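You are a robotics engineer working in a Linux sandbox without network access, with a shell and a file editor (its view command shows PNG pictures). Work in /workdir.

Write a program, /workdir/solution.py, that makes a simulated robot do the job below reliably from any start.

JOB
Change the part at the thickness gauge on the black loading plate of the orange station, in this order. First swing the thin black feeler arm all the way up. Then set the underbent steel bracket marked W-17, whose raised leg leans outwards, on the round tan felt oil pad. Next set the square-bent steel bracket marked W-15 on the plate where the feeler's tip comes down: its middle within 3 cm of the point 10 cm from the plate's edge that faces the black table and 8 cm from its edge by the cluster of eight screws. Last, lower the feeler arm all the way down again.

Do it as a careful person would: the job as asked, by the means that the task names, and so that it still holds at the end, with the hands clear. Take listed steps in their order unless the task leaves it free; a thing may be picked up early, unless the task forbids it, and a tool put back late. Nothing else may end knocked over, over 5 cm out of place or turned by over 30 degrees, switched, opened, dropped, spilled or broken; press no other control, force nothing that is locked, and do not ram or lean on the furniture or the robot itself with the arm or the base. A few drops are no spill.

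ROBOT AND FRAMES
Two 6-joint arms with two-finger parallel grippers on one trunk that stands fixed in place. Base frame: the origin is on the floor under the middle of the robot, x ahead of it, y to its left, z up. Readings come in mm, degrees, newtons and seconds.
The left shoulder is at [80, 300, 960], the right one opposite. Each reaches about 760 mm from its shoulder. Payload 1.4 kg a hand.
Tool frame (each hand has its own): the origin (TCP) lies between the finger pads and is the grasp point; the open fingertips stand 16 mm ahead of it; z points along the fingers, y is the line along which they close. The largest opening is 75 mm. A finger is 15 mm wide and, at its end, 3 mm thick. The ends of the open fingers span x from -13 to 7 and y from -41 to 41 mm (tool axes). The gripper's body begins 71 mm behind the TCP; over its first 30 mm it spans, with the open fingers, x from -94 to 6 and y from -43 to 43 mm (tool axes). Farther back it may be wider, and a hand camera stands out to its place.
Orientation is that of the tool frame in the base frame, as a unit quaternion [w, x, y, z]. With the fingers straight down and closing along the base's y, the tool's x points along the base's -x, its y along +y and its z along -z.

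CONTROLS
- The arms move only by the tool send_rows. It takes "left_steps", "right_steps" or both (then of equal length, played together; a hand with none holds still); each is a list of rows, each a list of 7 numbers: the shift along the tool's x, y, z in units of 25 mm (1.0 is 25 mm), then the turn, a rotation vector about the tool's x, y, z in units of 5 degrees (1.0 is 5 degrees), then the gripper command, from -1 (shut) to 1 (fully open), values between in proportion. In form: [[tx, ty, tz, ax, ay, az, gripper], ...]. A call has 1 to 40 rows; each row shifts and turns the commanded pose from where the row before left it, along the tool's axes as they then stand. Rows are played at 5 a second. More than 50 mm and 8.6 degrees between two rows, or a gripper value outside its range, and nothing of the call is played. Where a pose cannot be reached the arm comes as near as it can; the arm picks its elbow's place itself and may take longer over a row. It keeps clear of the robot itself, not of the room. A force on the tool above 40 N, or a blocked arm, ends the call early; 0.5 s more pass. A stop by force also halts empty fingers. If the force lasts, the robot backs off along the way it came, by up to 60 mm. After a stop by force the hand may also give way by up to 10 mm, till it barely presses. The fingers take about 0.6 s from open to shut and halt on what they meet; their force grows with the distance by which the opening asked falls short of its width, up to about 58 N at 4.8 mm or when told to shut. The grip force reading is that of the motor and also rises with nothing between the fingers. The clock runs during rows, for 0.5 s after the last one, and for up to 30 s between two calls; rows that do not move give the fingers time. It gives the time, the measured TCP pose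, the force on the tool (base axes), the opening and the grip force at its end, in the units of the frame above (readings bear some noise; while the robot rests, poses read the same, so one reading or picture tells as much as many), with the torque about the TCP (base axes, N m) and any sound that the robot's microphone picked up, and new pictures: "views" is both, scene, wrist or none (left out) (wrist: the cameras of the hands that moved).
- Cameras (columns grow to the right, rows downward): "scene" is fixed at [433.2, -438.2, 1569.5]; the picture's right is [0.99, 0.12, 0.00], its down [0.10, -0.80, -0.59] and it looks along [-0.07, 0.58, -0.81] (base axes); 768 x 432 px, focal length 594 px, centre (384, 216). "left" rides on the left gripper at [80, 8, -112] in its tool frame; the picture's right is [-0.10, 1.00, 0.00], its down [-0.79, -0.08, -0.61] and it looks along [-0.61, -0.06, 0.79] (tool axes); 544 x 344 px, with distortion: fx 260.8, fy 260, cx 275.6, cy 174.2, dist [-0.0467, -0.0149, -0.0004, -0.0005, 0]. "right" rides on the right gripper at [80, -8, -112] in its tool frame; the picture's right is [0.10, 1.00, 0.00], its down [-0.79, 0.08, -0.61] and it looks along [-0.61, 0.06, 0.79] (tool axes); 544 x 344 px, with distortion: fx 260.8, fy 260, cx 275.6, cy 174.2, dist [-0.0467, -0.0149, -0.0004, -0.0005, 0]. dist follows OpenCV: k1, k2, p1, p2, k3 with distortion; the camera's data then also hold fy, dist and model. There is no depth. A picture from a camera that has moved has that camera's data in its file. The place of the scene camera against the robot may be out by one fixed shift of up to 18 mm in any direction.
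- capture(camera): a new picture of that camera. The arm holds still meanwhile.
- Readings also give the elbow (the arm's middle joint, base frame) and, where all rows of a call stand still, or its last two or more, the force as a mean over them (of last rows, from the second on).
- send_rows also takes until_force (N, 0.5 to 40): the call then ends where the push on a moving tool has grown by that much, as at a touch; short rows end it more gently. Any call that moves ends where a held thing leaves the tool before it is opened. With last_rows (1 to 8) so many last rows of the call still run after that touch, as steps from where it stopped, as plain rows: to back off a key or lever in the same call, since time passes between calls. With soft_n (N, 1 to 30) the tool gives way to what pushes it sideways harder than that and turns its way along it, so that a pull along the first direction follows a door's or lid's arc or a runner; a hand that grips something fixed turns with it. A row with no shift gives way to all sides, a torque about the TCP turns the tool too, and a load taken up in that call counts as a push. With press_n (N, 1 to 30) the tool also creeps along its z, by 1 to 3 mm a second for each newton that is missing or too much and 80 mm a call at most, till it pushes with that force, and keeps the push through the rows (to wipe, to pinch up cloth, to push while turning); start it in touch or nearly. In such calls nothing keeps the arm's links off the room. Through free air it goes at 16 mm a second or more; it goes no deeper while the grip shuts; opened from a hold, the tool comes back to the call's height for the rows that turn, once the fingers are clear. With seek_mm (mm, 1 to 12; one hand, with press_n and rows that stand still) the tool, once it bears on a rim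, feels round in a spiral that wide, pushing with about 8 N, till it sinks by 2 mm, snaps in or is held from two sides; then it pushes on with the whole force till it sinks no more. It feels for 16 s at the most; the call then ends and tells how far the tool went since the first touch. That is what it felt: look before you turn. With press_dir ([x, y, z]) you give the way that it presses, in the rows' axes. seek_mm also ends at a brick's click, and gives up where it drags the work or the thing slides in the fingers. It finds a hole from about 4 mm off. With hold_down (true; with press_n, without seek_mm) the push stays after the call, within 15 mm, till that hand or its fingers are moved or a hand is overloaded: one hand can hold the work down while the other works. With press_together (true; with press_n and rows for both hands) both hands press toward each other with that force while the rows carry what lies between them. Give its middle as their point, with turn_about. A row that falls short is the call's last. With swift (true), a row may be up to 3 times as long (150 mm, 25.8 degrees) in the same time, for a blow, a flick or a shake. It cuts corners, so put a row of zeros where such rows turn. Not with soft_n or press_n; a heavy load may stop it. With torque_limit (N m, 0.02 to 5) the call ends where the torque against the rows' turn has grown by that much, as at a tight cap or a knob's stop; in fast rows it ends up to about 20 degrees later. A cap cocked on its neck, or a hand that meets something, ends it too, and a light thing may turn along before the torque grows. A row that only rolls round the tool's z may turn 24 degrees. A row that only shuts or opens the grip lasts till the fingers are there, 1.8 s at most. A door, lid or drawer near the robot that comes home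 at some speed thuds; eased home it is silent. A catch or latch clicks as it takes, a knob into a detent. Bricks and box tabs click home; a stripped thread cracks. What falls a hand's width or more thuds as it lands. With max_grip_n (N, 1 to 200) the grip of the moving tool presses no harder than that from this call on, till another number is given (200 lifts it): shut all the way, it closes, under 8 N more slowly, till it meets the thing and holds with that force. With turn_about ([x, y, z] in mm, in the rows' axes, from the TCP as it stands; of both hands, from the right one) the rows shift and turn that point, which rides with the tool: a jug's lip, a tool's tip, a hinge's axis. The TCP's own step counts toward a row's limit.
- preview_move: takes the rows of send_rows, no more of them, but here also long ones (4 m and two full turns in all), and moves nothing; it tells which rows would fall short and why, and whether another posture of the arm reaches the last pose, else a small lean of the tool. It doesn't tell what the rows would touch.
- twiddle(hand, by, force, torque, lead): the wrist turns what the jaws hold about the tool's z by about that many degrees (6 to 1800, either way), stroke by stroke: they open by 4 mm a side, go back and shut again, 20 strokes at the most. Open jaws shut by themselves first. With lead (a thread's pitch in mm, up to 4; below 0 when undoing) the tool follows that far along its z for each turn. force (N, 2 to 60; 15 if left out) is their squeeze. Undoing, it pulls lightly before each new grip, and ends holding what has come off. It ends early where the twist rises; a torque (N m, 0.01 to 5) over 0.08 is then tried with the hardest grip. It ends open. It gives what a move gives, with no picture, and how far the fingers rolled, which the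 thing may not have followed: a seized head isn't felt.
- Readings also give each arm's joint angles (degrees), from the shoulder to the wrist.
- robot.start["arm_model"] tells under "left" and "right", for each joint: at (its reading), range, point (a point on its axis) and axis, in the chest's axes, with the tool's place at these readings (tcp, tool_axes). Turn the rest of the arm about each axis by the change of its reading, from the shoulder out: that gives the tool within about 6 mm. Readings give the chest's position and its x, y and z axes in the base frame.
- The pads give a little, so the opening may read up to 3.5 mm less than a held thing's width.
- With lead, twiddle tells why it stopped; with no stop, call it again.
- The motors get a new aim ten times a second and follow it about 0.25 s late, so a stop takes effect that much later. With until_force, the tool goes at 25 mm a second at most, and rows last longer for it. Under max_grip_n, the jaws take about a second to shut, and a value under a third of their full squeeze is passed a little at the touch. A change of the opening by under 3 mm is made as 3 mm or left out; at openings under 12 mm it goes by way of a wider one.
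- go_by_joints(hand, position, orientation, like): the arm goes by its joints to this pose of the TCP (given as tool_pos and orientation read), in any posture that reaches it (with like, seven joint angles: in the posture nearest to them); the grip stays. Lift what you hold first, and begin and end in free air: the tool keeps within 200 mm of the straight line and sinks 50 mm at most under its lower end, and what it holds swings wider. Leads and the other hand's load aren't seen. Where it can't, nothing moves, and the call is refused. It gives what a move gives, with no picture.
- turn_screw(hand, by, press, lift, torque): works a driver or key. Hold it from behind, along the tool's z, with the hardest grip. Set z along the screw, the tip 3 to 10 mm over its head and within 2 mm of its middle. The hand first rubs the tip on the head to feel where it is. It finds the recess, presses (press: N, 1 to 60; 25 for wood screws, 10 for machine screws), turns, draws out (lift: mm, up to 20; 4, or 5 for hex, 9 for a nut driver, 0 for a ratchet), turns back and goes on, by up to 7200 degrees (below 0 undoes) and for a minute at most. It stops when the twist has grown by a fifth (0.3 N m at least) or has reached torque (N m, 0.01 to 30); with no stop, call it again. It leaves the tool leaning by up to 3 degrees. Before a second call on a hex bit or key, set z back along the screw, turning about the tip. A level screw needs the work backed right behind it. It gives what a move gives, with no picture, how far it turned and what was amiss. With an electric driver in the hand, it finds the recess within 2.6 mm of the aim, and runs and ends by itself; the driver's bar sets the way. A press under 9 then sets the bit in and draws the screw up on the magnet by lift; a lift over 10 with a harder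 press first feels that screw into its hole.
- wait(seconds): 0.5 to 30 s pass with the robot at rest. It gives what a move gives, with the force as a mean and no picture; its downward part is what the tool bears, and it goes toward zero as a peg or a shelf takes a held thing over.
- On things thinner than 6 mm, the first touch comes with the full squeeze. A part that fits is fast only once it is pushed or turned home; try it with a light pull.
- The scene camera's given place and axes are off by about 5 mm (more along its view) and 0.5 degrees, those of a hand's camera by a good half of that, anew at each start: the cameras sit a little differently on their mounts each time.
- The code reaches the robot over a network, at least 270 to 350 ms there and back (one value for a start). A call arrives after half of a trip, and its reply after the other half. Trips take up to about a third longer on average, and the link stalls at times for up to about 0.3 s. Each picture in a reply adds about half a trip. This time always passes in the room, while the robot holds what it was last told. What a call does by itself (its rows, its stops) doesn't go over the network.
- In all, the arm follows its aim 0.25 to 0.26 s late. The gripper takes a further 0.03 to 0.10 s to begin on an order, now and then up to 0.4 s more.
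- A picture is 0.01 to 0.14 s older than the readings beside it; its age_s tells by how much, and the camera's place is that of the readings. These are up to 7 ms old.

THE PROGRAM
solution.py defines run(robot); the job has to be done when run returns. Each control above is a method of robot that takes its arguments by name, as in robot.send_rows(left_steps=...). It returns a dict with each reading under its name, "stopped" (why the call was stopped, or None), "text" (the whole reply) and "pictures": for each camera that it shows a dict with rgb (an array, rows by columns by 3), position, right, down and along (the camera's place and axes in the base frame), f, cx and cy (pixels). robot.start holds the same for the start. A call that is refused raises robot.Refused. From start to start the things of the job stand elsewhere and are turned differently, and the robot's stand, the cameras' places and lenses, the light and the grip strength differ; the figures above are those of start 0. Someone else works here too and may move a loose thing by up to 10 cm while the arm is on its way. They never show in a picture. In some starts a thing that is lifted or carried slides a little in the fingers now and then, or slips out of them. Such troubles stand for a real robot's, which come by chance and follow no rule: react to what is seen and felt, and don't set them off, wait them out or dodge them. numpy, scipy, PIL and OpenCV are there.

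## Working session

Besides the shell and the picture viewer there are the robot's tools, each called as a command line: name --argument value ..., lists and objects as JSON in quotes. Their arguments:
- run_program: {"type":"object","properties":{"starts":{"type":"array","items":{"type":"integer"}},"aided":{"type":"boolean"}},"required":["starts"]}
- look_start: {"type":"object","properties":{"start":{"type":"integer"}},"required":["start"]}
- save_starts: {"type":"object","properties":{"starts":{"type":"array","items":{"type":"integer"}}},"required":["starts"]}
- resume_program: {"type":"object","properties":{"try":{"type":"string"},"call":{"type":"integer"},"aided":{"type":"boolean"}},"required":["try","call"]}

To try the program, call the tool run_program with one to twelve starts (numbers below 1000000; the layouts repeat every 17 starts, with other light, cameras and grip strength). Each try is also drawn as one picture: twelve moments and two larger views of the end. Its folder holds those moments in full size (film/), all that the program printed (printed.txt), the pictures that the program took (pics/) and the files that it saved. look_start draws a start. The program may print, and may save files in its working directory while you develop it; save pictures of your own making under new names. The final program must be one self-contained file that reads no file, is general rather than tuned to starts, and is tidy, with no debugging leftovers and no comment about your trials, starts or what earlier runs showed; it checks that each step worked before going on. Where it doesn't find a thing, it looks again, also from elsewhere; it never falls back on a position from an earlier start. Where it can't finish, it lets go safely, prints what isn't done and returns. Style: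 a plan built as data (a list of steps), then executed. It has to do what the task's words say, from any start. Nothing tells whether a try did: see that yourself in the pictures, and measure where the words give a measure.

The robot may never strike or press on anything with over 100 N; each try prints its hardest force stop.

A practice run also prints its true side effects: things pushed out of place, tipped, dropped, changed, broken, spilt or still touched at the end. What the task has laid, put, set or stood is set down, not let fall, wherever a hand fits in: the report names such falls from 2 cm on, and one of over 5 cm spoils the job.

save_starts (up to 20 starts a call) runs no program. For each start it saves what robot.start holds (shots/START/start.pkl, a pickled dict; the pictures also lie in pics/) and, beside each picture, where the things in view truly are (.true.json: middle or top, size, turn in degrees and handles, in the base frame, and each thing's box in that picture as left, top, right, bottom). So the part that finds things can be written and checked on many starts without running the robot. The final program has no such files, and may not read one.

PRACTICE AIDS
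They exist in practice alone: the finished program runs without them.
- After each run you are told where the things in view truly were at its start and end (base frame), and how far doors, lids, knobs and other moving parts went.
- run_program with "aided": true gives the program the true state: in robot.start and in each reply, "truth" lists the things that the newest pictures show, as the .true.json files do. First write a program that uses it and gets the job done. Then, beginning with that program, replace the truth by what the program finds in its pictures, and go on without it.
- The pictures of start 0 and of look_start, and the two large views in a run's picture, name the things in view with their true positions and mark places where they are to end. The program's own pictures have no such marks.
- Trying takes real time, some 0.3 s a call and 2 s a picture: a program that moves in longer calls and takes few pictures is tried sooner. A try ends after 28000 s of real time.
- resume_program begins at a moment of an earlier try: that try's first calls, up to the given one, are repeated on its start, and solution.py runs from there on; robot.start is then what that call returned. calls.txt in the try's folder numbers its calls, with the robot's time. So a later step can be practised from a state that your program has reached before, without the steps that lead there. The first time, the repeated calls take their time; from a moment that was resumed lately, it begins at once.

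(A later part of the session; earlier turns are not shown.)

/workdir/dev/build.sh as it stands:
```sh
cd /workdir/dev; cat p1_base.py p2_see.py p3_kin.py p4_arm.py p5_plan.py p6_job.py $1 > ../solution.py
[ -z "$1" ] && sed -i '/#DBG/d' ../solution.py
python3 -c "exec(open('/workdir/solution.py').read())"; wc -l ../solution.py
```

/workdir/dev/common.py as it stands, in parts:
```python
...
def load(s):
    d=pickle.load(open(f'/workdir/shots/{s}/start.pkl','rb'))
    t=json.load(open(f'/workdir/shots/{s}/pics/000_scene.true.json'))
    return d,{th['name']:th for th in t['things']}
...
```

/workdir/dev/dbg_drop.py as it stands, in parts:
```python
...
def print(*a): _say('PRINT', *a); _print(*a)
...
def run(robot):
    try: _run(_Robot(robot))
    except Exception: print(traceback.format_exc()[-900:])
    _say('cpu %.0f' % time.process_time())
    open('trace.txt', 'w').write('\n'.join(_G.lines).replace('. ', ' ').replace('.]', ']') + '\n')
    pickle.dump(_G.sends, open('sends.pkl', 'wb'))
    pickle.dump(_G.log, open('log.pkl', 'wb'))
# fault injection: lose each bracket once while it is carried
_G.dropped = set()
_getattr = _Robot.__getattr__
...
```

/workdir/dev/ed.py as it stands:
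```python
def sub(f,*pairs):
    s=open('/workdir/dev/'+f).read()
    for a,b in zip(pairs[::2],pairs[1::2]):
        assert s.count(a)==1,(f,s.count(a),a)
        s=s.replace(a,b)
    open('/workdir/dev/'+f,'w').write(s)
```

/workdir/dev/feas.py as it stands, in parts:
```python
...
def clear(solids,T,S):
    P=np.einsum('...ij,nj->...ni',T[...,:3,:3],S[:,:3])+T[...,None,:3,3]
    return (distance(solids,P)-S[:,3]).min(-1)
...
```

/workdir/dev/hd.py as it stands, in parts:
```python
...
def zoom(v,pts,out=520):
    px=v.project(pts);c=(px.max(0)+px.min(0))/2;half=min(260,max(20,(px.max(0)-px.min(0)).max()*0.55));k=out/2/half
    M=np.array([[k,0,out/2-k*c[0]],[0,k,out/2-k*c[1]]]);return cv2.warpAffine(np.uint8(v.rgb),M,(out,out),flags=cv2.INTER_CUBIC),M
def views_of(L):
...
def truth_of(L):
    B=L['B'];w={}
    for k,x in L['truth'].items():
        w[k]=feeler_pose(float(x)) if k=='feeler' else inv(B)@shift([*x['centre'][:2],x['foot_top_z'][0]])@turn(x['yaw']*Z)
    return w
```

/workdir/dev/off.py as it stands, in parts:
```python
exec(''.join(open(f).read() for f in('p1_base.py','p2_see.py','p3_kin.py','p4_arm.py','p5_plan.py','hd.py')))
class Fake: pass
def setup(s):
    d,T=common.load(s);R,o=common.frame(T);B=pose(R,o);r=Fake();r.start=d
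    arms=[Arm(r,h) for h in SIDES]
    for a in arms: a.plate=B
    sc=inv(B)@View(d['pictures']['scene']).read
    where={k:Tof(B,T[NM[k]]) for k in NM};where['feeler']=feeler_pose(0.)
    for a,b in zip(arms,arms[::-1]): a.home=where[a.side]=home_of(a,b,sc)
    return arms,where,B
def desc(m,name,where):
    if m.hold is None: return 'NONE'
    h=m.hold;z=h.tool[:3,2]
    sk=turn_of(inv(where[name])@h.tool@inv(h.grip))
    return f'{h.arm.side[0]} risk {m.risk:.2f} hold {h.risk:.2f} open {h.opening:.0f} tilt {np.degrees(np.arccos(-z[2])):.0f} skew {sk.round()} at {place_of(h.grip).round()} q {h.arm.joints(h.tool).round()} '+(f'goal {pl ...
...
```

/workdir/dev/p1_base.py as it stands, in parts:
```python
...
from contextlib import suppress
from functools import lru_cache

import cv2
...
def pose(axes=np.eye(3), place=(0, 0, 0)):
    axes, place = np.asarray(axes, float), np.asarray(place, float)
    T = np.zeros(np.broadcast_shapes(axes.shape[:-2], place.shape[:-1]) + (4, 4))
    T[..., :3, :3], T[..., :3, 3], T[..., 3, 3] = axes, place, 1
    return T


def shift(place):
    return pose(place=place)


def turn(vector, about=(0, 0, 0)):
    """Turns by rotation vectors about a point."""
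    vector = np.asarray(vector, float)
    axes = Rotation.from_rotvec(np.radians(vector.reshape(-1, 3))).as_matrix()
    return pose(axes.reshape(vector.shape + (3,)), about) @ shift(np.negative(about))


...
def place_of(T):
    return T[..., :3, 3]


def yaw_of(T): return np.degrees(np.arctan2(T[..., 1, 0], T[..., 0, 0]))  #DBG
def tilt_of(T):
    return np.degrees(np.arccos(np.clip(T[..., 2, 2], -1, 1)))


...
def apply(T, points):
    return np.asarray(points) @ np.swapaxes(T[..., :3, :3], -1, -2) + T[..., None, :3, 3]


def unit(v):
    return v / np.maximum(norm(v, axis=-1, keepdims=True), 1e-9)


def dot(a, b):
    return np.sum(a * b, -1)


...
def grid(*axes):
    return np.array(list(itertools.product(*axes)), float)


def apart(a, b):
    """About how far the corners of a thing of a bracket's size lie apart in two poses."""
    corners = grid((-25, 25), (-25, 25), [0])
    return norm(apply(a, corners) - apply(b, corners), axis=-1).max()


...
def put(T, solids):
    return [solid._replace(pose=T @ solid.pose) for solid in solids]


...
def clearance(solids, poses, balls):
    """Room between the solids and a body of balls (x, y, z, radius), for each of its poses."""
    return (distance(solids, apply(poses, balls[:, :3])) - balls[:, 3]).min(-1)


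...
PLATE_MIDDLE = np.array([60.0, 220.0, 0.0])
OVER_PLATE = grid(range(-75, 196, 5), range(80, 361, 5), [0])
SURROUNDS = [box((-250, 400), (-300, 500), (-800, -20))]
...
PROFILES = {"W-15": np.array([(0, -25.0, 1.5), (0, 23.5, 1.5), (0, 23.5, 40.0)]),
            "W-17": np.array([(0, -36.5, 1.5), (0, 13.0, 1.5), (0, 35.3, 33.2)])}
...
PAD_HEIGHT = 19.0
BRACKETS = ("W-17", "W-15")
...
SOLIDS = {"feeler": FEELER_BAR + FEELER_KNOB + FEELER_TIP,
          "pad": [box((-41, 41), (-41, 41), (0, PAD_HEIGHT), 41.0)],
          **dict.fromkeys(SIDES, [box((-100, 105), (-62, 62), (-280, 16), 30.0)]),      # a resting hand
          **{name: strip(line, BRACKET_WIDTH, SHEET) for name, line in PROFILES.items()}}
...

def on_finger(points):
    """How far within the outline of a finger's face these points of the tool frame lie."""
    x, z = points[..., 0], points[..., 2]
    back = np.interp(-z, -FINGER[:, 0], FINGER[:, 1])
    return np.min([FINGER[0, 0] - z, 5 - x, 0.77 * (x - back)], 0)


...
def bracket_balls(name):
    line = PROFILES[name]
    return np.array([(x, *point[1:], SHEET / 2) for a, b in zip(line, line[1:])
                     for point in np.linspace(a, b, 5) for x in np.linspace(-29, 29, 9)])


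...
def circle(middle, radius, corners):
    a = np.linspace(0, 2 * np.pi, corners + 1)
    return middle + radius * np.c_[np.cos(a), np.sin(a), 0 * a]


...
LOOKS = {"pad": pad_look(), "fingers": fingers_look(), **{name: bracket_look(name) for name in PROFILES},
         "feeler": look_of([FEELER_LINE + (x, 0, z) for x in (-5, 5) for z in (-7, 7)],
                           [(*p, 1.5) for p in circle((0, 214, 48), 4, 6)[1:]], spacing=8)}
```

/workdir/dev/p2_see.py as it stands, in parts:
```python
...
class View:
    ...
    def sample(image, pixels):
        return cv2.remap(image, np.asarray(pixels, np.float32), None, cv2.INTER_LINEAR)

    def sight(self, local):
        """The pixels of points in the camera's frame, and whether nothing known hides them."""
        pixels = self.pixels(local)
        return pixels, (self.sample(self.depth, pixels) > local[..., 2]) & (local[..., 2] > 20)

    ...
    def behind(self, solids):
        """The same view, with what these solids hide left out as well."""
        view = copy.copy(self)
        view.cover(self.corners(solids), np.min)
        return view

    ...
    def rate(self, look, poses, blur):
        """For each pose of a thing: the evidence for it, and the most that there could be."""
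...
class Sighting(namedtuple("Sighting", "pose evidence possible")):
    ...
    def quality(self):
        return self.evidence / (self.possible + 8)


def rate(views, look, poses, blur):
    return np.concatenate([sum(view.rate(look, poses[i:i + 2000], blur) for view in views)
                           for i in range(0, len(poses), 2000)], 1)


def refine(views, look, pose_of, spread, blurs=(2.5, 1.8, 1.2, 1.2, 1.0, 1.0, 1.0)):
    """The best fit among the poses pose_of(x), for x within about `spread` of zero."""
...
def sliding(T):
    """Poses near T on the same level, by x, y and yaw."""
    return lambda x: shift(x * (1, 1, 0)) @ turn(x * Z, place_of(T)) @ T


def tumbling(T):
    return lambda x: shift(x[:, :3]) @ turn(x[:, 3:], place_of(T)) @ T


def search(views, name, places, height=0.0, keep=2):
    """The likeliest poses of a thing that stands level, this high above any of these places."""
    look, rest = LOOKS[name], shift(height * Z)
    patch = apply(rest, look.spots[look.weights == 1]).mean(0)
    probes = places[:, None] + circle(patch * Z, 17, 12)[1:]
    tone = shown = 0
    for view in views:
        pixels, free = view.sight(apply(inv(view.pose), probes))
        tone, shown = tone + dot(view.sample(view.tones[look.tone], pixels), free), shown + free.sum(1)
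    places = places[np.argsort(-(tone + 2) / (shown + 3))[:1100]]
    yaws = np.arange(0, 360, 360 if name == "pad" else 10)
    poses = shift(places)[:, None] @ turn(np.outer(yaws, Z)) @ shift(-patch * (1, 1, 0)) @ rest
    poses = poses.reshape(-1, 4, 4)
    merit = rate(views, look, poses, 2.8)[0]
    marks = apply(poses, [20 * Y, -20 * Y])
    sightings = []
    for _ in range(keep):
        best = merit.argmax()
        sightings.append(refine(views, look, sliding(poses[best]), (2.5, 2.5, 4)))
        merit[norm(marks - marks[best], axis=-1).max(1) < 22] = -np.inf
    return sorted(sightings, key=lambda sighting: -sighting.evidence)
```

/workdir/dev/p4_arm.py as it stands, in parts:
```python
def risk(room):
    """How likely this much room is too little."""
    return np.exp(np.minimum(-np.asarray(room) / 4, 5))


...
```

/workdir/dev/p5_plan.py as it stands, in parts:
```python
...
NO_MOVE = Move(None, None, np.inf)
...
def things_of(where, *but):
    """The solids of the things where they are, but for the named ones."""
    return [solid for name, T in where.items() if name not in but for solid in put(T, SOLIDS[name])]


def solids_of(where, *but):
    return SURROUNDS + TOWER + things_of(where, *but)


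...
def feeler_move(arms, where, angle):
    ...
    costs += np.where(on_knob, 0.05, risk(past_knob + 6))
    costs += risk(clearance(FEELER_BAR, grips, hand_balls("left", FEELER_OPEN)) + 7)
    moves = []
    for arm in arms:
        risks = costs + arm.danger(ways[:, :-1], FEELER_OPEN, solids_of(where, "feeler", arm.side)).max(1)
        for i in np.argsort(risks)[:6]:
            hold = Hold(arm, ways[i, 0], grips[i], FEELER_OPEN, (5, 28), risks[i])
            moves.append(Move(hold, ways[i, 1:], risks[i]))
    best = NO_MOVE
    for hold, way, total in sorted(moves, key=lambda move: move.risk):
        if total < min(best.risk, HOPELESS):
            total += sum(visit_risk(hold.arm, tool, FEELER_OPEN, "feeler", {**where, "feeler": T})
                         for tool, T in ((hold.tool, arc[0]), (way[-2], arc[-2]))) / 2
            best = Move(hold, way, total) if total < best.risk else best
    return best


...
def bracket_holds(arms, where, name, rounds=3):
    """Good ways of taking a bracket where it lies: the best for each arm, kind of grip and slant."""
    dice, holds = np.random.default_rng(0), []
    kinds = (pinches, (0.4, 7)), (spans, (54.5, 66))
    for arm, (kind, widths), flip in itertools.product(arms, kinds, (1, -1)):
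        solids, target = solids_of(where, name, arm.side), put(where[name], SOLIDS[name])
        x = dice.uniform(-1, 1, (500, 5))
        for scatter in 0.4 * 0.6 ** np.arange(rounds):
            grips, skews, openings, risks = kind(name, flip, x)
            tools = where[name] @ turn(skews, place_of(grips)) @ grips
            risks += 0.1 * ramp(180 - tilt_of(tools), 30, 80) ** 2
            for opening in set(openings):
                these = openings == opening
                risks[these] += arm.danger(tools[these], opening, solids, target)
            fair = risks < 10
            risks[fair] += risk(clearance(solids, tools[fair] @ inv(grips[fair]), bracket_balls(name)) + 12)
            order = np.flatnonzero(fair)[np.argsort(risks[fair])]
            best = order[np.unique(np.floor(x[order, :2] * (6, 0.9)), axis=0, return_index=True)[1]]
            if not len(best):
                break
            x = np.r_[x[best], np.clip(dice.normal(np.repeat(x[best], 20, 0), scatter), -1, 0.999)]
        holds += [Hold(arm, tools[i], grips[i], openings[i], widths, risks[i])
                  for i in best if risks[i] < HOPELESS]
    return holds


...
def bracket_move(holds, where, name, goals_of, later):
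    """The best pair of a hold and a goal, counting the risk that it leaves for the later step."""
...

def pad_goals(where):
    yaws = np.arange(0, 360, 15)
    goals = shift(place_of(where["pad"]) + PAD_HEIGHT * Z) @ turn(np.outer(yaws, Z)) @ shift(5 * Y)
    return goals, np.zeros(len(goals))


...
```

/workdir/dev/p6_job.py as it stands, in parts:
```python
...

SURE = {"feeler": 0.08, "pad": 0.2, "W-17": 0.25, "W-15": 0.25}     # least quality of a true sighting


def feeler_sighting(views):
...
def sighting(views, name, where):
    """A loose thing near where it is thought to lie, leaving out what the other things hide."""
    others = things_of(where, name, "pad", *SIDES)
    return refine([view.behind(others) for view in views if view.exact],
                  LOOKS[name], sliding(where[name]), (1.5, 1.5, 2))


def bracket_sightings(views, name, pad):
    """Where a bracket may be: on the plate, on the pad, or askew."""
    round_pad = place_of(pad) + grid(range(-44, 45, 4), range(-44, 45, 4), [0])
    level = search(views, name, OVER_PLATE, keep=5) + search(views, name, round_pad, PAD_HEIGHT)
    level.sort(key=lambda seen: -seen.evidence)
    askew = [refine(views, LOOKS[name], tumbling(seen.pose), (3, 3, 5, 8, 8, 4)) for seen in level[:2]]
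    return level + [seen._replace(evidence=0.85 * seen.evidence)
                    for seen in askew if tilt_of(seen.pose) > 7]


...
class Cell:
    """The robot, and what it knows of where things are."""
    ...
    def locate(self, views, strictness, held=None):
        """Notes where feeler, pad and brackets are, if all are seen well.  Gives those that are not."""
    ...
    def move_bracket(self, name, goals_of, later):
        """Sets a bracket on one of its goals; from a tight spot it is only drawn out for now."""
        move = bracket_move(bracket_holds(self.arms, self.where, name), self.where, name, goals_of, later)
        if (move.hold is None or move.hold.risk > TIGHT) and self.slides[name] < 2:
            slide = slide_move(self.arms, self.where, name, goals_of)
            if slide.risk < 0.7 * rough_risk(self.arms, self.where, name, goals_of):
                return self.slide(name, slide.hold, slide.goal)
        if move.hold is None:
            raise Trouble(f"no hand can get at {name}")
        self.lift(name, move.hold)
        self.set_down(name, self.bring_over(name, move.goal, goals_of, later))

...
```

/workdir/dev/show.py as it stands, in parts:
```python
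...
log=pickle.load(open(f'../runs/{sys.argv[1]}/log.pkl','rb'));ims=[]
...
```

```bash
cd /workdir/dev; cat show.py; cat > t23.py <<'EOF'
__name__='x'
exec(open('off.py').read())
ims=[]
for run,ns in (('022_start523',(50,187)),('022_start518',(50,76))):
    for L in pickle.load(open(f'../runs/{run}/log.pkl','rb')):
        if L['n'] in ns:
            x=L['truth']['W-17'];print(run,L['n'],x['tilt'],x['foot_top_z'])
            p=apply(inv(L['B']),[x['centre']])[0]
            for v in views_of(L).values(): ims.append(zoom(v,p+grid((-50,50),(-50,50),(-20,20)),260)[0])
ims=np.array(ims);n=len(ims)//6*6
cv2.imwrite('/tmp/o.png',np.vstack([np.hstack(ims[i:i+6]) for i in range(0,n,6)])[...,::-1])
EOF
python3 t23.py; ls ../runs/*/log.pkl | wc -l
```

```text
exec(open('all.py').read())
log=pickle.load(open(f'../runs/{sys.argv[1]}/log.pkl','rb'));ims=[]
print([L['n'] for L in log])
for L in log:
    if str(L['n']) not in sys.argv[2:]: continue
    w=truth_of(L) if L['B'] is not None else L['where']
    for k,v in views_of(L).items():
        im,M=zoom(v,grid((-50,180),(110,330),(0,40)),600)
        m=cv2.warpAffine(np.uint8(v.depth<9e3),M,(600,600));cv2.drawContours(im,cv2.findContours(m,cv2.RETR_LIST,cv2.CHAIN_APPROX_NONE)[0],-1,(0,0,255),1)
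        for n,T in w.items():
            if n not in LOOKS: continue
            for p in v.project(apply(T,LOOKS[n].edges)): cv2.circle(im,tuple(np.int32((p*M[0,0]+M[:,2])*8)),8,(0,255,0),-1,cv2.LINE_AA,3)
            print(k,n,v.rate(LOOKS[n],T[None],1.2).ravel(),end=' ')
        print();ims.append(im)
mont(ims,3)
022_start523 50 55 [781.0, 860.0]
022_start518 50 55 [781.0, 860.0]
022_start518 76 55 [800.0, 879.0]
64
```

View /tmp/o.png

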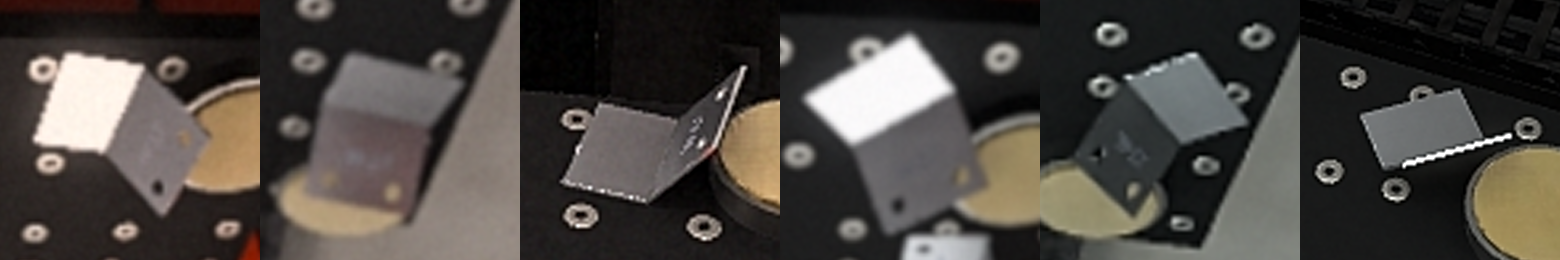

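```bash
cd /workdir/dev; cat > /tmp/e.py <<'EOF'
import sys; sys.path.insert(0,'.')
from ed import sub
sub('p1_base.py',
'from functools import lru_cache\n','from functools import lru_cache, partial\n',
'''def on_finger(points):
''','''def toppling(name):
    """The turn that swaps a bracket's foot and leg: lying on its leg, it looks much the same."""
    toe, bend, top = PROFILES[name]
    return turn(180 * unit(unit(toe - bend) + unit(top - bend)), bend)


def is_toppled(where, name):
    return tilt_of(where[name] @ toppling(name)) < tilt_of(where[name])


def stance(where, name):
    """The frame, within its own, in which a bracket seems to stand upright as it lies now."""
    return toppling(name) if is_toppled(where, name) else np.eye(4)


def on_finger(points):
''')
sub('p5_plan.py',
'''    dice, holds = np.random.default_rng(0), []
''','''    dice, holds, upright = np.random.default_rng(0), [], stance(where, name)
''',
'''            tools = where[name] @ turn(skews, place_of(grips)) @ grips
''','''            tools, grips = where[name] @ upright @ turn(skews, place_of(grips)) @ grips, upright @ grips
''',
'''    best = NO_MOVE
    for offset in circle(0, 50, 12)[1:]:
''','''    grips, best = stance(where, name) @ grips, NO_MOVE
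    for offset in circle(0, 50, 12)[1:]:
''',
'''def pad_goals(where):
''','''def righting_goals(name, where):
    """Poses in free spots from which a bracket, balanced on its bend, rocks back onto its foot."""
    places = PLATE_MIDDLE + grid(range(-70, 71, 35), range(-70, 71, 35), [0])
    rests = (shift(places)[:, None] @ turn(np.outer(range(0, 360, 20), Z))).reshape(-1, 4, 4)
    costs = risk(clearance(solids_of(where, name)[len(SURROUNDS):], rests, bracket_balls(name)) / 3)
    fair = np.argsort(costs)[:150]
    return rests[fair] @ turn(-36 * X, PROFILES[name][1]), costs[fair]


def pad_goals(where):
''')
sub('p6_job.py',
'"""Where a bracket may be: on the plate, on the pad, or askew."""','"""Where a bracket may be: on the plate or on the pad; level, askew or toppled."""',
'''    askew = [refine(views, LOOKS[name], tumbling(seen.pose), (3, 3, 5, 8, 8, 4)) for seen in level[:2]]
''','''    askew = [refine(views, LOOKS[name], tumbling(T), (3, 3, 5, 8, 8, 4))
             for seen in level[:2] for T in (seen.pose, seen.pose @ toppling(name))]
''',
'''        """Sets a bracket on one of its goals; from a tight spot it is only drawn out for now."""
''','''        """Sets a bracket on one of its goals, or for now only stands it up or draws it clear."""
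        if is_toppled(self.where, name):
            print(f"{name} lies on its leg and is stood up first.")
            goals_of, later = partial(righting_goals, name), lambda where: 0.0
''')
sub('p5_plan.py','solids_of(where, name)[len(SURROUNDS):], rests','TOWER + things_of(where, name), rests')
EOF
python3 /tmp/e.py; cat > t24.py <<'EOF'
import sys,glob,re
__name__='x'
exec(open('off.py').read());exec(open('p6_job.py').read())
_bs=bracket_sightings;REC={}
def bracket_sightings(views,name,pad):
    r=_bs(views,name,pad);top=[is_toppled({name:s.pose},name) for s in r]
    REC[name]=max([s.evidence for s,t in zip(r,top) if t],default=0)/max(s.evidence for s,t in zip(r,top) if not t);return r
files=sorted(glob.glob('../runs/0*/log.pkl'));files=[f for f in files if int(f[8:11])>=8][int(sys.argv[1])::2]
for f in files:
    ns=set(map(int,re.findall(r'#(\d+) LOCATE',open(f.replace('log.pkl','trace.txt')).read())))
    for L in pickle.load(open(f,'rb')):
        if L['n'] not in ns or L['B'] is None: continue
        c=Cell(_r);u=c.locate(list(views_of(L).values()),1.0)
        for k in BRACKETS:
            x=L['truth'].get(k)
            if x: print(f[8:-8],L['n'],k,'ratio %.2f'%REC[k],'tilt %.0f true %d'%(tilt_of(c.seen[k].pose),x['tilt']),'q %.2f'%c.seen[k].quality,'err %.0f'%norm((apply(inv(L['B']),[x['centre']])[0]-apply(c.seen[k].pose,[(0,0,18)])[0])[:2]),len(u),flush=True)
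EOF
export OMP_NUM_THREADS=1 OPENBLAS_NUM_THREADS=1; python3 t24.py 0 > /tmp/a0.txt 2>&1 & python3 t24.py 1 > /tmp/a1.txt 2>&1; wait; cat /tmp/a0.txt /tmp/a1.txt > /tmp/a.txt; wc -l /tmp/a.txt; sort -k5 -n -r /tmp/a.txt | head -32; echo; awk '$7>7 || $9>3 || $13>6' /tmp/a.txt | awk '$5<0.8'
```

```text
Still running in the background as job /tmp/bash_jobs.1000/ddc59ac70536 (pid 6151).
```

```bash
cat /tmp/bash_jobs.1000/ddc59ac70536/stdout /tmp/bash_jobs.1000/ddc59ac70536/stderr | head -60
```

```text
562 /tmp/a.txt
008_start16 57 W-15 ratio 1.79 tilt 0 true 0 q 0.24 err 2 1
022_start523 181 W-17 ratio 1.60 tilt 53 true 55 q 0.39 err 1 0
022_start523 125 W-17 ratio 1.49 tilt 53 true 55 q 0.40 err 1 0
022_start514 114 W-17 ratio 1.46 tilt 56 true 0 q 0.81 err 24 1
022_start518 50 W-17 ratio 1.44 tilt 54 true 55 q 0.53 err 1 0
022_start518 76 W-17 ratio 1.27 tilt 55 true 55 q 0.45 err 2 0
022_start514 114 W-15 ratio 1.22 tilt 82 true 3 q 0.36 err 153 1
009_start18 107 W-15 ratio 1.22 tilt 0 true 0 q 0.40 err 1 0
022_start514 97 W-17 ratio 1.15 tilt 43 true 0 q 0.37 err 0 0
022_start514 75 W-17 ratio 1.13 tilt 44 true 0 q 0.38 err 1 0
022_start514 122 W-17 ratio 1.12 tilt 43 true 0 q 0.38 err 1 0
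021_start514 138 W-17 ratio 1.08 tilt 44 true 0 q 0.38 err 2 0
011_start112 13 W-17 ratio 1.07 tilt 46 true 0 q 0.50 err 1 0
022_start514 174 W-17 ratio 1.06 tilt 44 true 0 q 0.33 err 1 0
009_start27 13 W-17 ratio 1.06 tilt 46 true 0 q 0.49 err 1 0
008_start16 113 W-17 ratio 1.04 tilt 45 true 0 q 0.51 err 1 0
008_start16 94 W-17 ratio 1.03 tilt 44 true 0 q 0.49 err 1 0
008_start16 57 W-17 ratio 1.03 tilt 45 true 0 q 0.50 err 0 1
021_start514 96 W-17 ratio 1.02 tilt 44 true 0 q 0.38 err 2 0
011_start112 29 W-17 ratio 1.02 tilt 45 true 0 q 0.45 err 1 0
021_start514 75 W-17 ratio 1.01 tilt 44 true 0 q 0.37 err 3 0
021_start514 96 W-15 ratio 0.99 tilt 0 true 0 q 0.32 err 3 0
021_start512 13 W-15 ratio 0.99 tilt 86 true 0 q 0.36 err 8 0
011_start105 143 W-17 ratio 0.98 tilt 0 true 0 q 0.20 err 1 1
009_start27 29 W-17 ratio 0.98 tilt 0 true 0 q 0.40 err 1 0
008_start11 108 W-15 ratio 0.98 tilt 0 true 0 q 0.35 err 1 0
022_start520 13 W-17 ratio 0.97 tilt 0 true 0 q 0.44 err 1 0
021_start515 142 W-15 ratio 0.97 tilt 0 true 0 q 0.42 err 1 0
011_start105 121 W-17 ratio 0.97 tilt 0 true 0 q 0.24 err 1 1
008_start15 58 W-15 ratio 0.97 tilt 0 true 0 q 0.39 err 2 0
019_start220 79 W-17 ratio 0.96 tilt 0 true 0 q 0.44 err 1 0
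022_start518 29 W-17 ratio 0.95 tilt 0 true 0 q 0.37 err 0 0

022_start523 50 W-17 ratio 0.75 tilt 0 true 55 q 0.26 err 6 0
022_start523 66 W-17 ratio 0.76 tilt 0 true 55 q 0.26 err 6 0
022_start523 98 W-17 ratio 0.77 tilt 0 true 55 q 0.22 err 8 1
019_start237 29 W-15 ratio 0.78 tilt 90 true 0 q 0.21 err 148 1
021_start510 50 W-17 ratio 0.66 tilt 18 true 20 q 0.56 err 1 0
```

```bash
cd /workdir/dev; cat > t25.py <<'EOF'
import sys,glob,re
__name__='x'
exec(open('off.py').read());exec(open('p6_job.py').read())
files=sorted(glob.glob('../runs/0*/log.pkl'));files=[f for f in files if int(f[8:11])>=8][int(sys.argv[1])::2]
for f in files:
    loc={int(m[1]):m[2] for m in re.finditer(r'#(\d+) LOCATE(.*)',open(f.replace('log.pkl','trace.txt')).read())}
    for L in pickle.load(open(f,'rb')):
        if L['n'] not in loc or L['B'] is None or L['touched']: continue
        V=list(views_of(L).values());w=truth_of(L)
        for k in BRACKETS:
            m=re.search(k+r' \[(.*?)\] y(\S+) t(\d+)',loc[L['n']]);x=L['truth'].get(k)
            if not m or not x or x['tilt'] not in (0,55): continue
            T=shift([float(a) for a in m[1].split()])@turn(float(m[2])*Z) if x['tilt'] else w[k]
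            VV=[v.behind(put(w['feeler'],SOLIDS['feeler'])) for v in V if v.exact]
            a=refine(VV,LOOKS[k],sliding(T),(2.5,2.5,4))
            b=refine(VV,LOOKS[k],sliding(a.pose@toppling(k)),(5,5,4))
            print(f[8:-8],L['n'],k,'ratio %.2f'%(b.evidence/a.evidence),'true',x['tilt'],'q %.2f %.2f'%(a.quality,b.quality),'qr %.2f'%(b.quality/a.quality),place_of(inv(a.pose)@b.pose@toppling(k)).round(),flush=True)
EOF
export OMP_NUM_THREADS=1 OPENBLAS_NUM_THREADS=1; python3 t25.py 0 > /tmp/a0.txt 2>&1 & python3 t25.py 1 > /tmp/a1.txt 2>&1; wait; cat /tmp/a0.txt /tmp/a1.txt > /tmp/b.txt; wc -l /tmp/b.txt; grep W-17 /tmp/b.txt | sort -k5 -n -r | head -20; grep W-15 /tmp/b.txt | sort -k5 -n -r | head -6; grep -c "true 55" /tmp/b.txt
```

```text
559 /tmp/b.txt
022_start523 66 W-17 ratio 1.95 true 55 q 0.26 0.51 qr 1.95 [-0. -1.  0.]
022_start523 50 W-17 ratio 1.77 true 55 q 0.26 0.46 qr 1.77 [ 0. -2. -0.]
022_start523 125 W-17 ratio 1.74 true 55 q 0.21 0.37 qr 1.74 [-0.  0. -0.]
022_start523 181 W-17 ratio 1.67 true 55 q 0.21 0.35 qr 1.66 [-1. -0.  0.]
022_start518 50 W-17 ratio 1.67 true 55 q 0.31 0.53 qr 1.67 [ 0. -1. -0.]
022_start523 98 W-17 ratio 1.65 true 55 q 0.22 0.36 qr 1.66 [-1.  1. -0.]
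022_start523 159 W-17 ratio 1.64 true 55 q 0.23 0.37 qr 1.61 [-1. -0. -0.]
022_start518 76 W-17 ratio 1.23 true 55 q 0.22 0.27 qr 1.21 [-2. -4. -0.]
011_start103 30 W-17 ratio 0.88 true 0 q 0.56 0.49 qr 0.88 [0. 3. 0.]
021_start515 76 W-17 ratio 0.87 true 0 q 0.32 0.28 qr 0.86 [-0.  0.  0.]
022_start514 122 W-17 ratio 0.85 true 0 q 0.29 0.25 qr 0.84 [-1. -0. -0.]
011_start103 13 W-17 ratio 0.85 true 0 q 0.56 0.48 qr 0.85 [1. 2. 0.]
022_start514 75 W-17 ratio 0.84 true 0 q 0.30 0.25 qr 0.82 [-1. -1. -0.]
022_start514 50 W-17 ratio 0.84 true 0 q 0.39 0.32 qr 0.83 [-1. -1. -0.]
022_start511 29 W-17 ratio 0.84 true 0 q 0.59 0.49 qr 0.84 [-0.  1.  0.]
022_start511 13 W-17 ratio 0.84 true 0 q 0.60 0.50 qr 0.84 [ 0.  2. -0.]
009_start18 58 W-17 ratio 0.84 true 0 q 0.46 0.38 qr 0.84 [-0.  1.  0.]
021_start514 50 W-17 ratio 0.83 true 0 q 0.38 0.31 qr 0.81 [-1. -0.  0.]
021_start514 138 W-17 ratio 0.83 true 0 q 0.31 0.26 qr 0.83 [-1. -1. -0.]
021_start511 13 W-17 ratio 0.83 true 0 q 0.60 0.50 qr 0.83 [0. 2. 0.]
021_start512 13 W-15 ratio 1.07 true 0 q 0.29 0.28 qr 0.96 [ 0.  1. -0.]
021_start512 115 W-15 ratio 1.06 true 0 q 0.33 0.32 qr 0.99 [1. 4. 0.]
021_start512 131 W-15 ratio 1.01 true 0 q 0.31 0.28 qr 0.90 [0. 4. 0.]
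021_start515 142 W-15 ratio 0.99 true 0 q 0.41 0.35 qr 0.86 [0. 1. 0.]
021_start515 126 W-15 ratio 0.97 true 0 q 0.42 0.38 qr 0.91 [ 0.  2. -0.]
021_start514 96 W-15 ratio 0.95 true 0 q 0.32 0.27 qr 0.86 [ 1.  1. -0.]
8
```

```bash
cd /workdir/dev; cat > /tmp/e.py <<'EOF'
import sys; sys.path.insert(0,'.')
from ed import sub
sub('p6_job.py',
'''    askew = [refine(views, LOOKS[name], tumbling(T), (3, 3, 5, 8, 8, 4))
             for seen in level[:2] for T in (seen.pose, seen.pose @ toppling(name))]
    return level + [seen._replace(evidence=0.85 * seen.evidence)
                    for seen in askew if tilt_of(seen.pose) > 7]
''','''    askew = [refine(views, LOOKS[name], tumbling(seen.pose), (3, 3, 5, 8, 8, 4)) for seen in level[:2]]
    toppled = [refine(views, LOOKS[name], sliding(seen.pose @ toppling(name)), (4, 4, 4))
               for seen in level[:2]]
    return (level + [seen.discounted(0.85) for seen in askew if 7 < tilt_of(seen.pose)]
            + [seen.discounted(TOPPLES[name]) for seen in toppled])
'''.replace('7 < tilt_of(seen.pose)','tilt_of(seen.pose) > 7'),
'''# least quality of a true sighting
''','''# least quality of a true sighting
TOPPLES = {"W-17": 0.9, "W-15": 0.7}        # how much the evidence for lying on its leg counts
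''')
sub('p2_see.py','''        return self.evidence / (self.possible + 8)
''','''        return self.evidence / (self.possible + 8)

    def discounted(self, factor):
        return self._replace(evidence=factor * self.evidence)
''')
EOF
python3 /tmp/e.py; export OMP_NUM_THREADS=1 OPENBLAS_NUM_THREADS=1; python3 t24.py 0 > /tmp/a0.txt 2>&1 & python3 t24.py 1 > /tmp/a1.txt 2>&1; wait; cat /tmp/a0.txt /tmp/a1.txt > /tmp/a.txt; wc -l /tmp/a.txt; awk '$7>7 || $9>3 || $13>6 || $5>0.85' /tmp/a.txt
```

```text
Still running in the background as job /tmp/bash_jobs.1000/d5ac468777e8 (pid 6341).
```

```bash
cat /tmp/bash_jobs.1000/d5ac468777e8/stdout /tmp/bash_jobs.1000/d5ac468777e8/stderr | head -60
```

```text
562 /tmp/a.txt
022_start514 114 W-17 ratio 1.36 tilt 55 true 0 q 0.65 err 19 1
022_start514 114 W-15 ratio 0.61 tilt 22 true 3 q 0.30 err 162 1
022_start523 50 W-17 ratio 0.45 tilt 0 true 55 q 0.26 err 6 0
022_start523 66 W-17 ratio 0.56 tilt 0 true 55 q 0.26 err 6 0
022_start523 98 W-17 ratio 0.49 tilt 0 true 55 q 0.22 err 8 1
022_start523 125 W-17 ratio 1.44 tilt 55 true 55 q 0.37 err 1 0
022_start523 159 W-17 ratio 0.32 tilt 0 true 55 q 0.23 err 7 1
022_start523 181 W-17 ratio 1.50 tilt 55 true 55 q 0.35 err 1 0
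019_start237 29 W-15 ratio 0.48 tilt 90 true 0 q 0.22 err 148 1
021_start510 50 W-17 ratio 0.42 tilt 18 true 20 q 0.56 err 1 0
022_start518 50 W-17 ratio 1.50 tilt 55 true 55 q 0.53 err 1 0
022_start518 76 W-17 ratio 1.34 tilt 55 true 55 q 0.44 err 2 0
```

```bash
cd /workdir/dev; cat > /tmp/e.py <<'EOF'
import sys; sys.path.insert(0,'.')
from ed import sub
sub('p6_job.py',
'''               for seen in level[:2]]
    return (level''','''               for seen in level if name == "W-17"]      # it topples easily onto its leaning leg
    return (level''',
'seen.discounted(TOPPLES[name])','seen.discounted(0.9)',
'''TOPPLES = {"W-17": 0.9, "W-15": 0.7}        # how much the evidence for lying on its leg counts
''','')
EOF
python3 /tmp/e.py; export OMP_NUM_THREADS=1 OPENBLAS_NUM_THREADS=1; python3 t24.py 0 > /tmp/a0.txt 2>&1 & python3 t24.py 1 > /tmp/a1.txt 2>&1; wait; cat /tmp/a0.txt /tmp/a1.txt > /tmp/a.txt; (wc -l /tmp/a.txt; awk '$7>7 || $9>3 || $13>6 || $5>0.82' /tmp/a.txt) | tee /tmp/res.txt
```

```text
Still running in the background as job /tmp/bash_jobs.1000/c2aab0eba934 (pid 6386).
```

```bash
cat /tmp/res.txt; cd /workdir/dev; cat > t26.py <<'EOF'
__name__='x'
exec(open('off.py').read());exec(open('p6_job.py').read())
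for run,s,ns in (('022_start523',13,(50,98)),('022_start518',8,(50,76))):
    arms,w0,B=setup(s)
    for L in pickle.load(open(f'../runs/{run}/log.pkl','rb')):
        if L['n'] in ns:
            c=Cell(_r);c.locate(list(views_of(L).values()),0.5);w={**w0,**c.where};t=time.time()
            m=bracket_move(bracket_holds(arms,w,'W-17'),w,'W-17',partial(righting_goals,'W-17'),lambda w:0.)
            print(run,L['n'],is_toppled(w,'W-17'),place_of(w['W-17']),desc(m,'W-17',w),'%.0fs'%(time.time()-t))
EOF
python3 t26.py
```

```text
562 /tmp/a.txt
022_start514 114 W-17 ratio 1.36 tilt 55 true 0 q 0.65 err 19 1
022_start514 114 W-15 ratio 0.00 tilt 22 true 3 q 0.30 err 162 1
022_start514 122 W-17 ratio 0.83 tilt 0 true 0 q 0.30 err 6 0
022_start523 50 W-17 ratio 1.19 tilt 55 true 55 q 0.46 err 1 0
022_start523 66 W-17 ratio 1.36 tilt 55 true 55 q 0.51 err 0 0
022_start523 98 W-17 ratio 0.92 tilt 55 true 55 q 0.36 err 1 0
022_start523 125 W-17 ratio 1.44 tilt 55 true 55 q 0.37 err 1 0
022_start523 159 W-17 ratio 1.10 tilt 55 true 55 q 0.37 err 1 0
022_start523 181 W-17 ratio 1.50 tilt 55 true 55 q 0.35 err 1 0
019_start237 29 W-17 ratio 0.55 tilt 55 true 0 q 0.20 err 135 1
019_start237 29 W-15 ratio 0.00 tilt 0 true 0 q 0.34 err 139 1
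021_start510 50 W-17 ratio 0.42 tilt 18 true 20 q 0.56 err 1 0
021_start514 193 W-17 ratio 0.84 tilt 0 true 0 q 0.28 err 1 0
022_start518 50 W-17 ratio 1.50 tilt 55 true 55 q 0.53 err 1 0
022_start518 76 W-17 ratio 1.34 tilt 55 true 55 q 0.44 err 2 0
022_start523 50 True [ 84.5 297.1  11.3] l risk 0.55 hold 0.41 open 75 tilt 33 skew [ 0. -1. -1.] at [ -0. -16.   5.] q [-42.  36.  92.  45.  32. 105.] goal [ -8. 290.] -80 1s
022_start523 98 True [141.7 312.   30.3] l risk 0.30 hold 0.15 open 24 tilt 44 skew [ 0. -0.  0.] at [  1. -24.   1.] q [  1.  43.  76.  56. -44. -40.] goal [ -9. 288.] -160 1s
022_start518 50 True [ 60.2 278.8  11.3] l risk 0.81 hold 0.68 open 75 tilt 58 skew [ 0. -6. -8.] at [ -0. -13.   5.] q [-42.  27. 115. -11.  37. -14.] goal [-10. 292.] 0 1s
022_start518 76 True [107.  260.7  30.3] r risk 0.32 hold 0.15 open 24 tilt 42 skew [ 0.  0. -0.] at [  1. -23.   2.] q [ 52.  45.  74.  22. -18. -98.] goal [ -8. 290.] -100 1s
```

```bash
cd /workdir/dev; cat > t27.py <<'EOF'
__name__='x'
exec(open('off.py').read());exec(open('p6_job.py').read())
for L in pickle.load(open(f'../runs/019_start237/log.pkl','rb')):
    if L['n'] in (13,29):
        V=list(views_of(L).values());w=truth_of(L)
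        VV=[v.behind(put(w['feeler'],SOLIDS['feeler'])) for v in V if v.exact]
        for k in BRACKETS:
            a=refine(VV,LOOKS[k],sliding(w[k]),(2.5,2.5,4))
            print(L['n'],k,'true',place_of(w[k])[:2].round(),'%.0f e%.0f/%.0f'%(yaw_of(w[k]),*a[1:]),[v.rate(LOOKS[k],a.pose[None],1.2).ravel().round() for v in VV],'coarse %.0f'%rate(VV,LOOKS[k],a.pose[None],2.8)[0,0])
            print('    ',*[f'{place_of(s.pose).round()} y{yaw_of(s.pose):.0f} t{tilt_of(s.pose):.0f} e{s.evidence:.0f} c{rate(VV,LOOKS[k],s.pose[None],2.8)[0,0]:.0f} |' for s in bracket_sightings(VV,k,w['pad'])])
        p=place_of(w['W-15'])
        cv2.imwrite('/tmp/o.png',np.hstack([zoom(v,p+grid((-70,70),(-70,70),(0,40)),380)[0] for v in V])[...,::-1])
EOF
python3 t27.py; awk '$14>0' /tmp/a.txt | awk '$11<0.25'
```

```text
13 W-17 true [ 42. 239.] 171 e99/204 [array([36., 71.]), array([35., 67.]), array([28., 66.])] coarse 108
     [ 42. 239.   0.] y172 t0 e99 c108 | [ 45. 263.   0.] y-8 t0 e69 c79 | [ 38. 248.   0.] y80 t0 e28 c34 | [ 48. 246.   0.] y-98 t0 e22 c25 | [112. 114.   0.] y29 t0 e21 c24 | [150. 332.  19.] y4 t0 e-3 c2 | [124. 315.  19.] y17 t0 e-15 c-5 | [ 40. 229.  11.] y-9 t55 e57 c70 | [ 48. 285.  11.] y173 t55 e26 c41 | [ 31. 250.  11.] y-100 t55 e27 c37 | [ 59. 245.  11.] y82 t55 e7 c12 | [102. 135.  11.] y-156 t55 e41 c50 | [145. 348.  30.] y-168 t55 e-1 c8 | [110. 335.  30.] y-152 t55 e4 c18 |
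13 W-15 true [104. 126.] 28 e50/139 [array([22., 46.]), array([11., 34.]), array([17., 59.])] coarse 55
     [ 43. 251.   0.] y171 t0 e76 c83 | [ 43. 252.   0.] y-9 t0 e50 c58 | [103. 127.   0.] y29 t0 e50 c55 | [ 35. 248.   0.] y80 t0 e43 c49 | [ 50. 245.   0.] y-100 t0 e23 c33 | [135. 315.  19.] y-10 t0 e-9 c-1 | [138. 315.  19.] y157 t0 e-14 c-4 |
29 W-17 true [ 42. 239.] 171 e112/217 [array([39., 72.]), array([40., 72.]), array([33., 72.])] coarse 123
     [ 41. 239.   0.] y171 t0 e112 c123 | [ 45. 263.   0.] y-8 t0 e73 c83 | [111. 113.   0.] y21 t0 e25 c26 | [ 29. 249.   0.] y92 t0 e22 c31 | [ 48. 246.   0.] y-98 t0 e21 c25 | [144. 328.  19.] y13 t0 e-2 c7 | [136. 311.  19.] y-97 t0 e-14 c-5 | [ 39. 229.  11.] y-10 t55 e61 c76 | [ 48. 286.  11.] y172 t55 e35 c51 | [102. 134.  11.] y-156 t55 e36 c42 | [  6. 250.  11.] y-86 t55 e15 c24 | [ 59. 245.  11.] y81 t55 e7 c13 | [138. 347.  30.] y-168 t55 e-0 c17 | [147. 309.  30.] y82 t55 e-17 c-11 |
29 W-15 true [104. 126.] 28 e47/138 [array([15., 38.]), array([11., 40.]), array([21., 60.])] coarse 53
     [ 43. 251.   0.] y170 t0 e77 c83 | [ 43. 252.   0.] y-10 t0 e48 c57 | [ 40. 231.   0.] y172 t0 e42 c47 | [ 36. 249.   0.] y81 t0 e40 c47 | [ 50. 245.   0.] y-100 t0 e24 c33 | [137. 317.  19.] y-15 t0 e-7 c1 | [139. 313.  19.] y-113 t0 e-13 c-1 |
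008_start16 57 W-15 ratio 0.00 tilt 0 true 0 q 0.24 err 2 1
011_start105 67 W-17 ratio 0.48 tilt 0 true 0 q 0.23 err 1 1
011_start105 89 W-17 ratio 0.43 tilt 0 true 0 q 0.20 err 1 1
011_start105 121 W-17 ratio 0.53 tilt 0 true 0 q 0.24 err 1 1
011_start105 143 W-17 ratio 0.69 tilt 0 true 0 q 0.20 err 1 1
019_start237 29 W-17 ratio 0.55 tilt 55 true 0 q 0.20 err 135 1
021_start510 98 W-15 ratio 0.00 tilt 0 true 0 q 0.24 err 2 1
```

View /tmp/o.png

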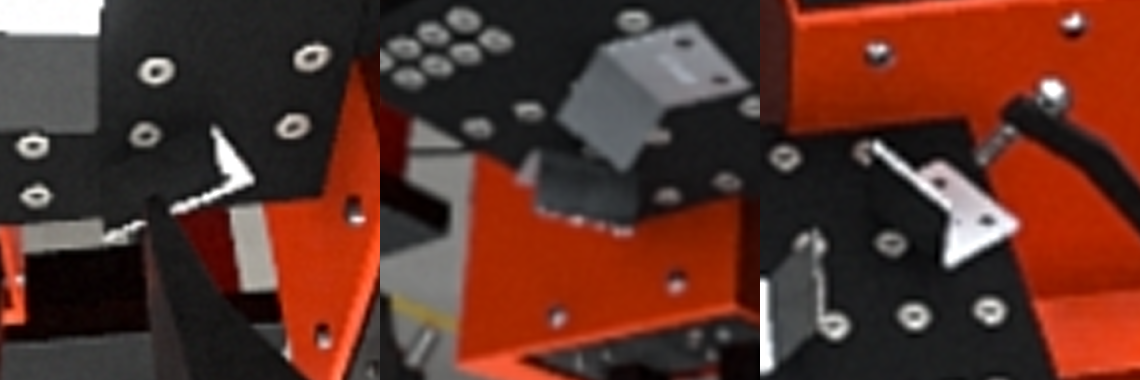

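```bash
cd /workdir/dev; cat > t28.py <<'EOF'
import sys,glob,re
__name__='x'
exec(open('off.py').read());exec(open('p6_job.py').read())
files=sorted(glob.glob('../runs/0*/log.pkl'));files=[f for f in files if int(f[8:11])>=8]
for f in files:
    ns=set(map(int,re.findall(r'#(\d+) LOCATE',open(f.replace('log.pkl','trace.txt')).read())))
    for L in pickle.load(open(f,'rb')):
        if L['n'] not in ns or L['B'] is None or L['touched']: continue
        V=list(views_of(L).values());w=truth_of(L)
        VV=[v.behind(put(w['feeler'],SOLIDS['feeler'])) for v in V if v.exact]
        for k in BRACKETS:
            x=L['truth'].get(k)
            if not x or x['tilt'] or w[k][2,3]>5: continue
            look=LOOKS[k];patch=look.spots[look.weights==1].mean(0)
            probes=OVER_PLATE[:,None]+circle(patch*Z,17,12)[1:];t=[];s=[]
            for v in VV:
                px,free=v.sight(apply(inv(v.pose),probes));t.append(dot(v.sample(v.tones['steel'],px),free));s.append(free.sum(1))
            t,s=np.array(t),np.array(s)
            i=norm((OVER_PLATE-apply(w[k],[patch]))[:,:2],axis=1).argmin()
            a=(t.sum(0)+2)/(s.sum(0)+3);b=((t+1)/(s+3)).max(0);c=a+b
            print(f[8:-8],L['n'],k,(a>a[i]).sum(),(b>b[i]).sum(),(c>c[i]).sum())
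EOF
python3 t28.py > /tmp/c.txt; for c in 4 5 6; do sort -k$c -n -r /tmp/c.txt | head -6; echo; done
```

```text
008_start16 57 W-15 1442 505 852
008_start16 32 W-15 1346 415 750
019_start237 60 W-15 1221 596 823
019_start237 29 W-15 1178 775 944
011_start101 13 W-15 1025 336 659
022_start526 29 W-15 1001 0 447

019_start237 13 W-15 790 870 858
019_start237 29 W-15 1178 775 944
022_start514 122 W-15 766 635 692
008_start13 109 W-15 136 620 200
019_start237 60 W-15 1221 596 823
021_start510 50 W-15 681 584 637

019_start237 29 W-15 1178 775 944
019_start237 13 W-15 790 870 858
008_start16 57 W-15 1442 505 852
019_start237 60 W-15 1221 596 823
008_start16 32 W-15 1346 415 750
011_start101 54 W-15 908 492 711
```

```bash
cd /workdir/dev; cat > /tmp/e.py <<'EOF'
import sys; sys.path.insert(0,'.')
from ed import sub
s=open('p2_see.py').read()
s=s[:s.index('def search(')]+'''def search(views, name, places, spacings=(22, 22)):
    """The likeliest poses of a thing that stands level at any of these places, spaced so far apart."""
    yaws = np.arange(0, 360, 360 if name == "pad" else 10)
    poses = (shift(places)[:, None] @ turn(np.outer(yaws, Z))).reshape(-1, 4, 4)
    merit = rate(views, LOOKS[name], poses, 2.8)[0]
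    marks = apply(poses, [20 * Y, -20 * Y])
    sightings = []
    for spacing in spacings:
        best = merit.argmax()
        sightings.append(refine(views, LOOKS[name], sliding(poses[best]), (2.5, 2.5, 4)))
        merit[norm(marks - marks[best], axis=-1).max(1) < spacing] = -np.inf
    return sorted(sightings, key=lambda sighting: -sighting.evidence)
'''
open('p2_see.py','w').write(s)
sub('p6_job.py',
'''    round_pad = place_of(pad) + grid(range(-44, 45, 4), range(-44, 45, 4), [0])
    level = search(views, name, OVER_PLATE, keep=5) + search(views, name, round_pad, PAD_HEIGHT)
''','''    over_pad = place_of(pad) + grid(range(-44, 45, 4), range(-44, 45, 4), [PAD_HEIGHT])
    level = search(views, name, OVER_PLATE, (22, 22, 22, 55, 55, 55)) + search(views, name, over_pad)
''')
EOF
python3 /tmp/e.py; grep -n "search(" p?_*.py; export OMP_NUM_THREADS=1 OPENBLAS_NUM_THREADS=1; python3 t24.py 0 > /tmp/a0.txt 2>&1 & python3 t24.py 1 > /tmp/a1.txt 2>&1; wait; cat /tmp/a0.txt /tmp/a1.txt > /tmp/a.txt; (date; wc -l /tmp/a.txt; awk '$7>7 || $9>3 || $13>6 || $5>0.82 || $11<0.25' /tmp/a.txt) | tee /tmp/res.txt
```

```text
p2_see.py:236:def search(views, name, places, spacings=(22, 22)):
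p6_job.py:24:    level = search(views, name, OVER_PLATE, (22, 22, 22, 55, 55, 55)) + search(views, name, over_pad)
p6_job.py:112:        seen = {"feeler": feeler_sighting(views), "pad": search(views, "pad", OVER_PLATE)[0]}
Still running in the background as job /tmp/bash_jobs.1000/ac1e6e4f44aa (pid 6483).
```

```bash
cat /tmp/res.txt; cd /workdir/dev; python3 - <<'EOF'
s=open('dbg_drop.py').read()
s=s.replace("_G.dropped = set()","_G.dropped = {'W-15'}")
open('dbg_drop17.py','w').write(s)
EOF
bash build.sh dbg_drop17.py
```

```text
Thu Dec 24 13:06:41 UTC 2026
562 /tmp/a.txt
008_start16 57 W-15 ratio 0.00 tilt 0 true 0 q 0.24 err 2 1
022_start514 114 W-17 ratio 1.08 tilt 55 true 0 q 0.62 err 28 1
022_start514 114 W-15 ratio 0.00 tilt 22 true 3 q 0.30 err 162 1
022_start514 122 W-17 ratio 0.85 tilt 0 true 0 q 0.29 err 1 0
022_start523 50 W-17 ratio 1.19 tilt 55 true 55 q 0.46 err 1 0
022_start523 66 W-17 ratio 1.36 tilt 55 true 55 q 0.51 err 0 0
022_start523 98 W-17 ratio 0.92 tilt 55 true 55 q 0.36 err 1 0
022_start523 125 W-17 ratio 1.43 tilt 55 true 55 q 0.37 err 1 0
022_start523 159 W-17 ratio 1.10 tilt 55 true 55 q 0.37 err 1 0
022_start523 181 W-17 ratio 1.50 tilt 55 true 55 q 0.35 err 1 0
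011_start105 67 W-17 ratio 0.48 tilt 0 true 0 q 0.23 err 1 1
011_start105 89 W-17 ratio 0.43 tilt 0 true 0 q 0.20 err 1 1
011_start105 121 W-17 ratio 0.53 tilt 0 true 0 q 0.24 err 1 1
011_start105 143 W-17 ratio 0.69 tilt 0 true 0 q 0.20 err 1 1
021_start510 50 W-17 ratio 0.42 tilt 18 true 20 q 0.56 err 1 0
021_start510 98 W-15 ratio 0.00 tilt 0 true 0 q 0.24 err 2 1
021_start514 193 W-17 ratio 0.84 tilt 0 true 0 q 0.28 err 1 0
022_start518 50 W-17 ratio 1.50 tilt 55 true 55 q 0.53 err 1 0
022_start518 76 W-17 ratio 1.34 tilt 55 true 55 q 0.44 err 2 0
1503 ../solution.py
```

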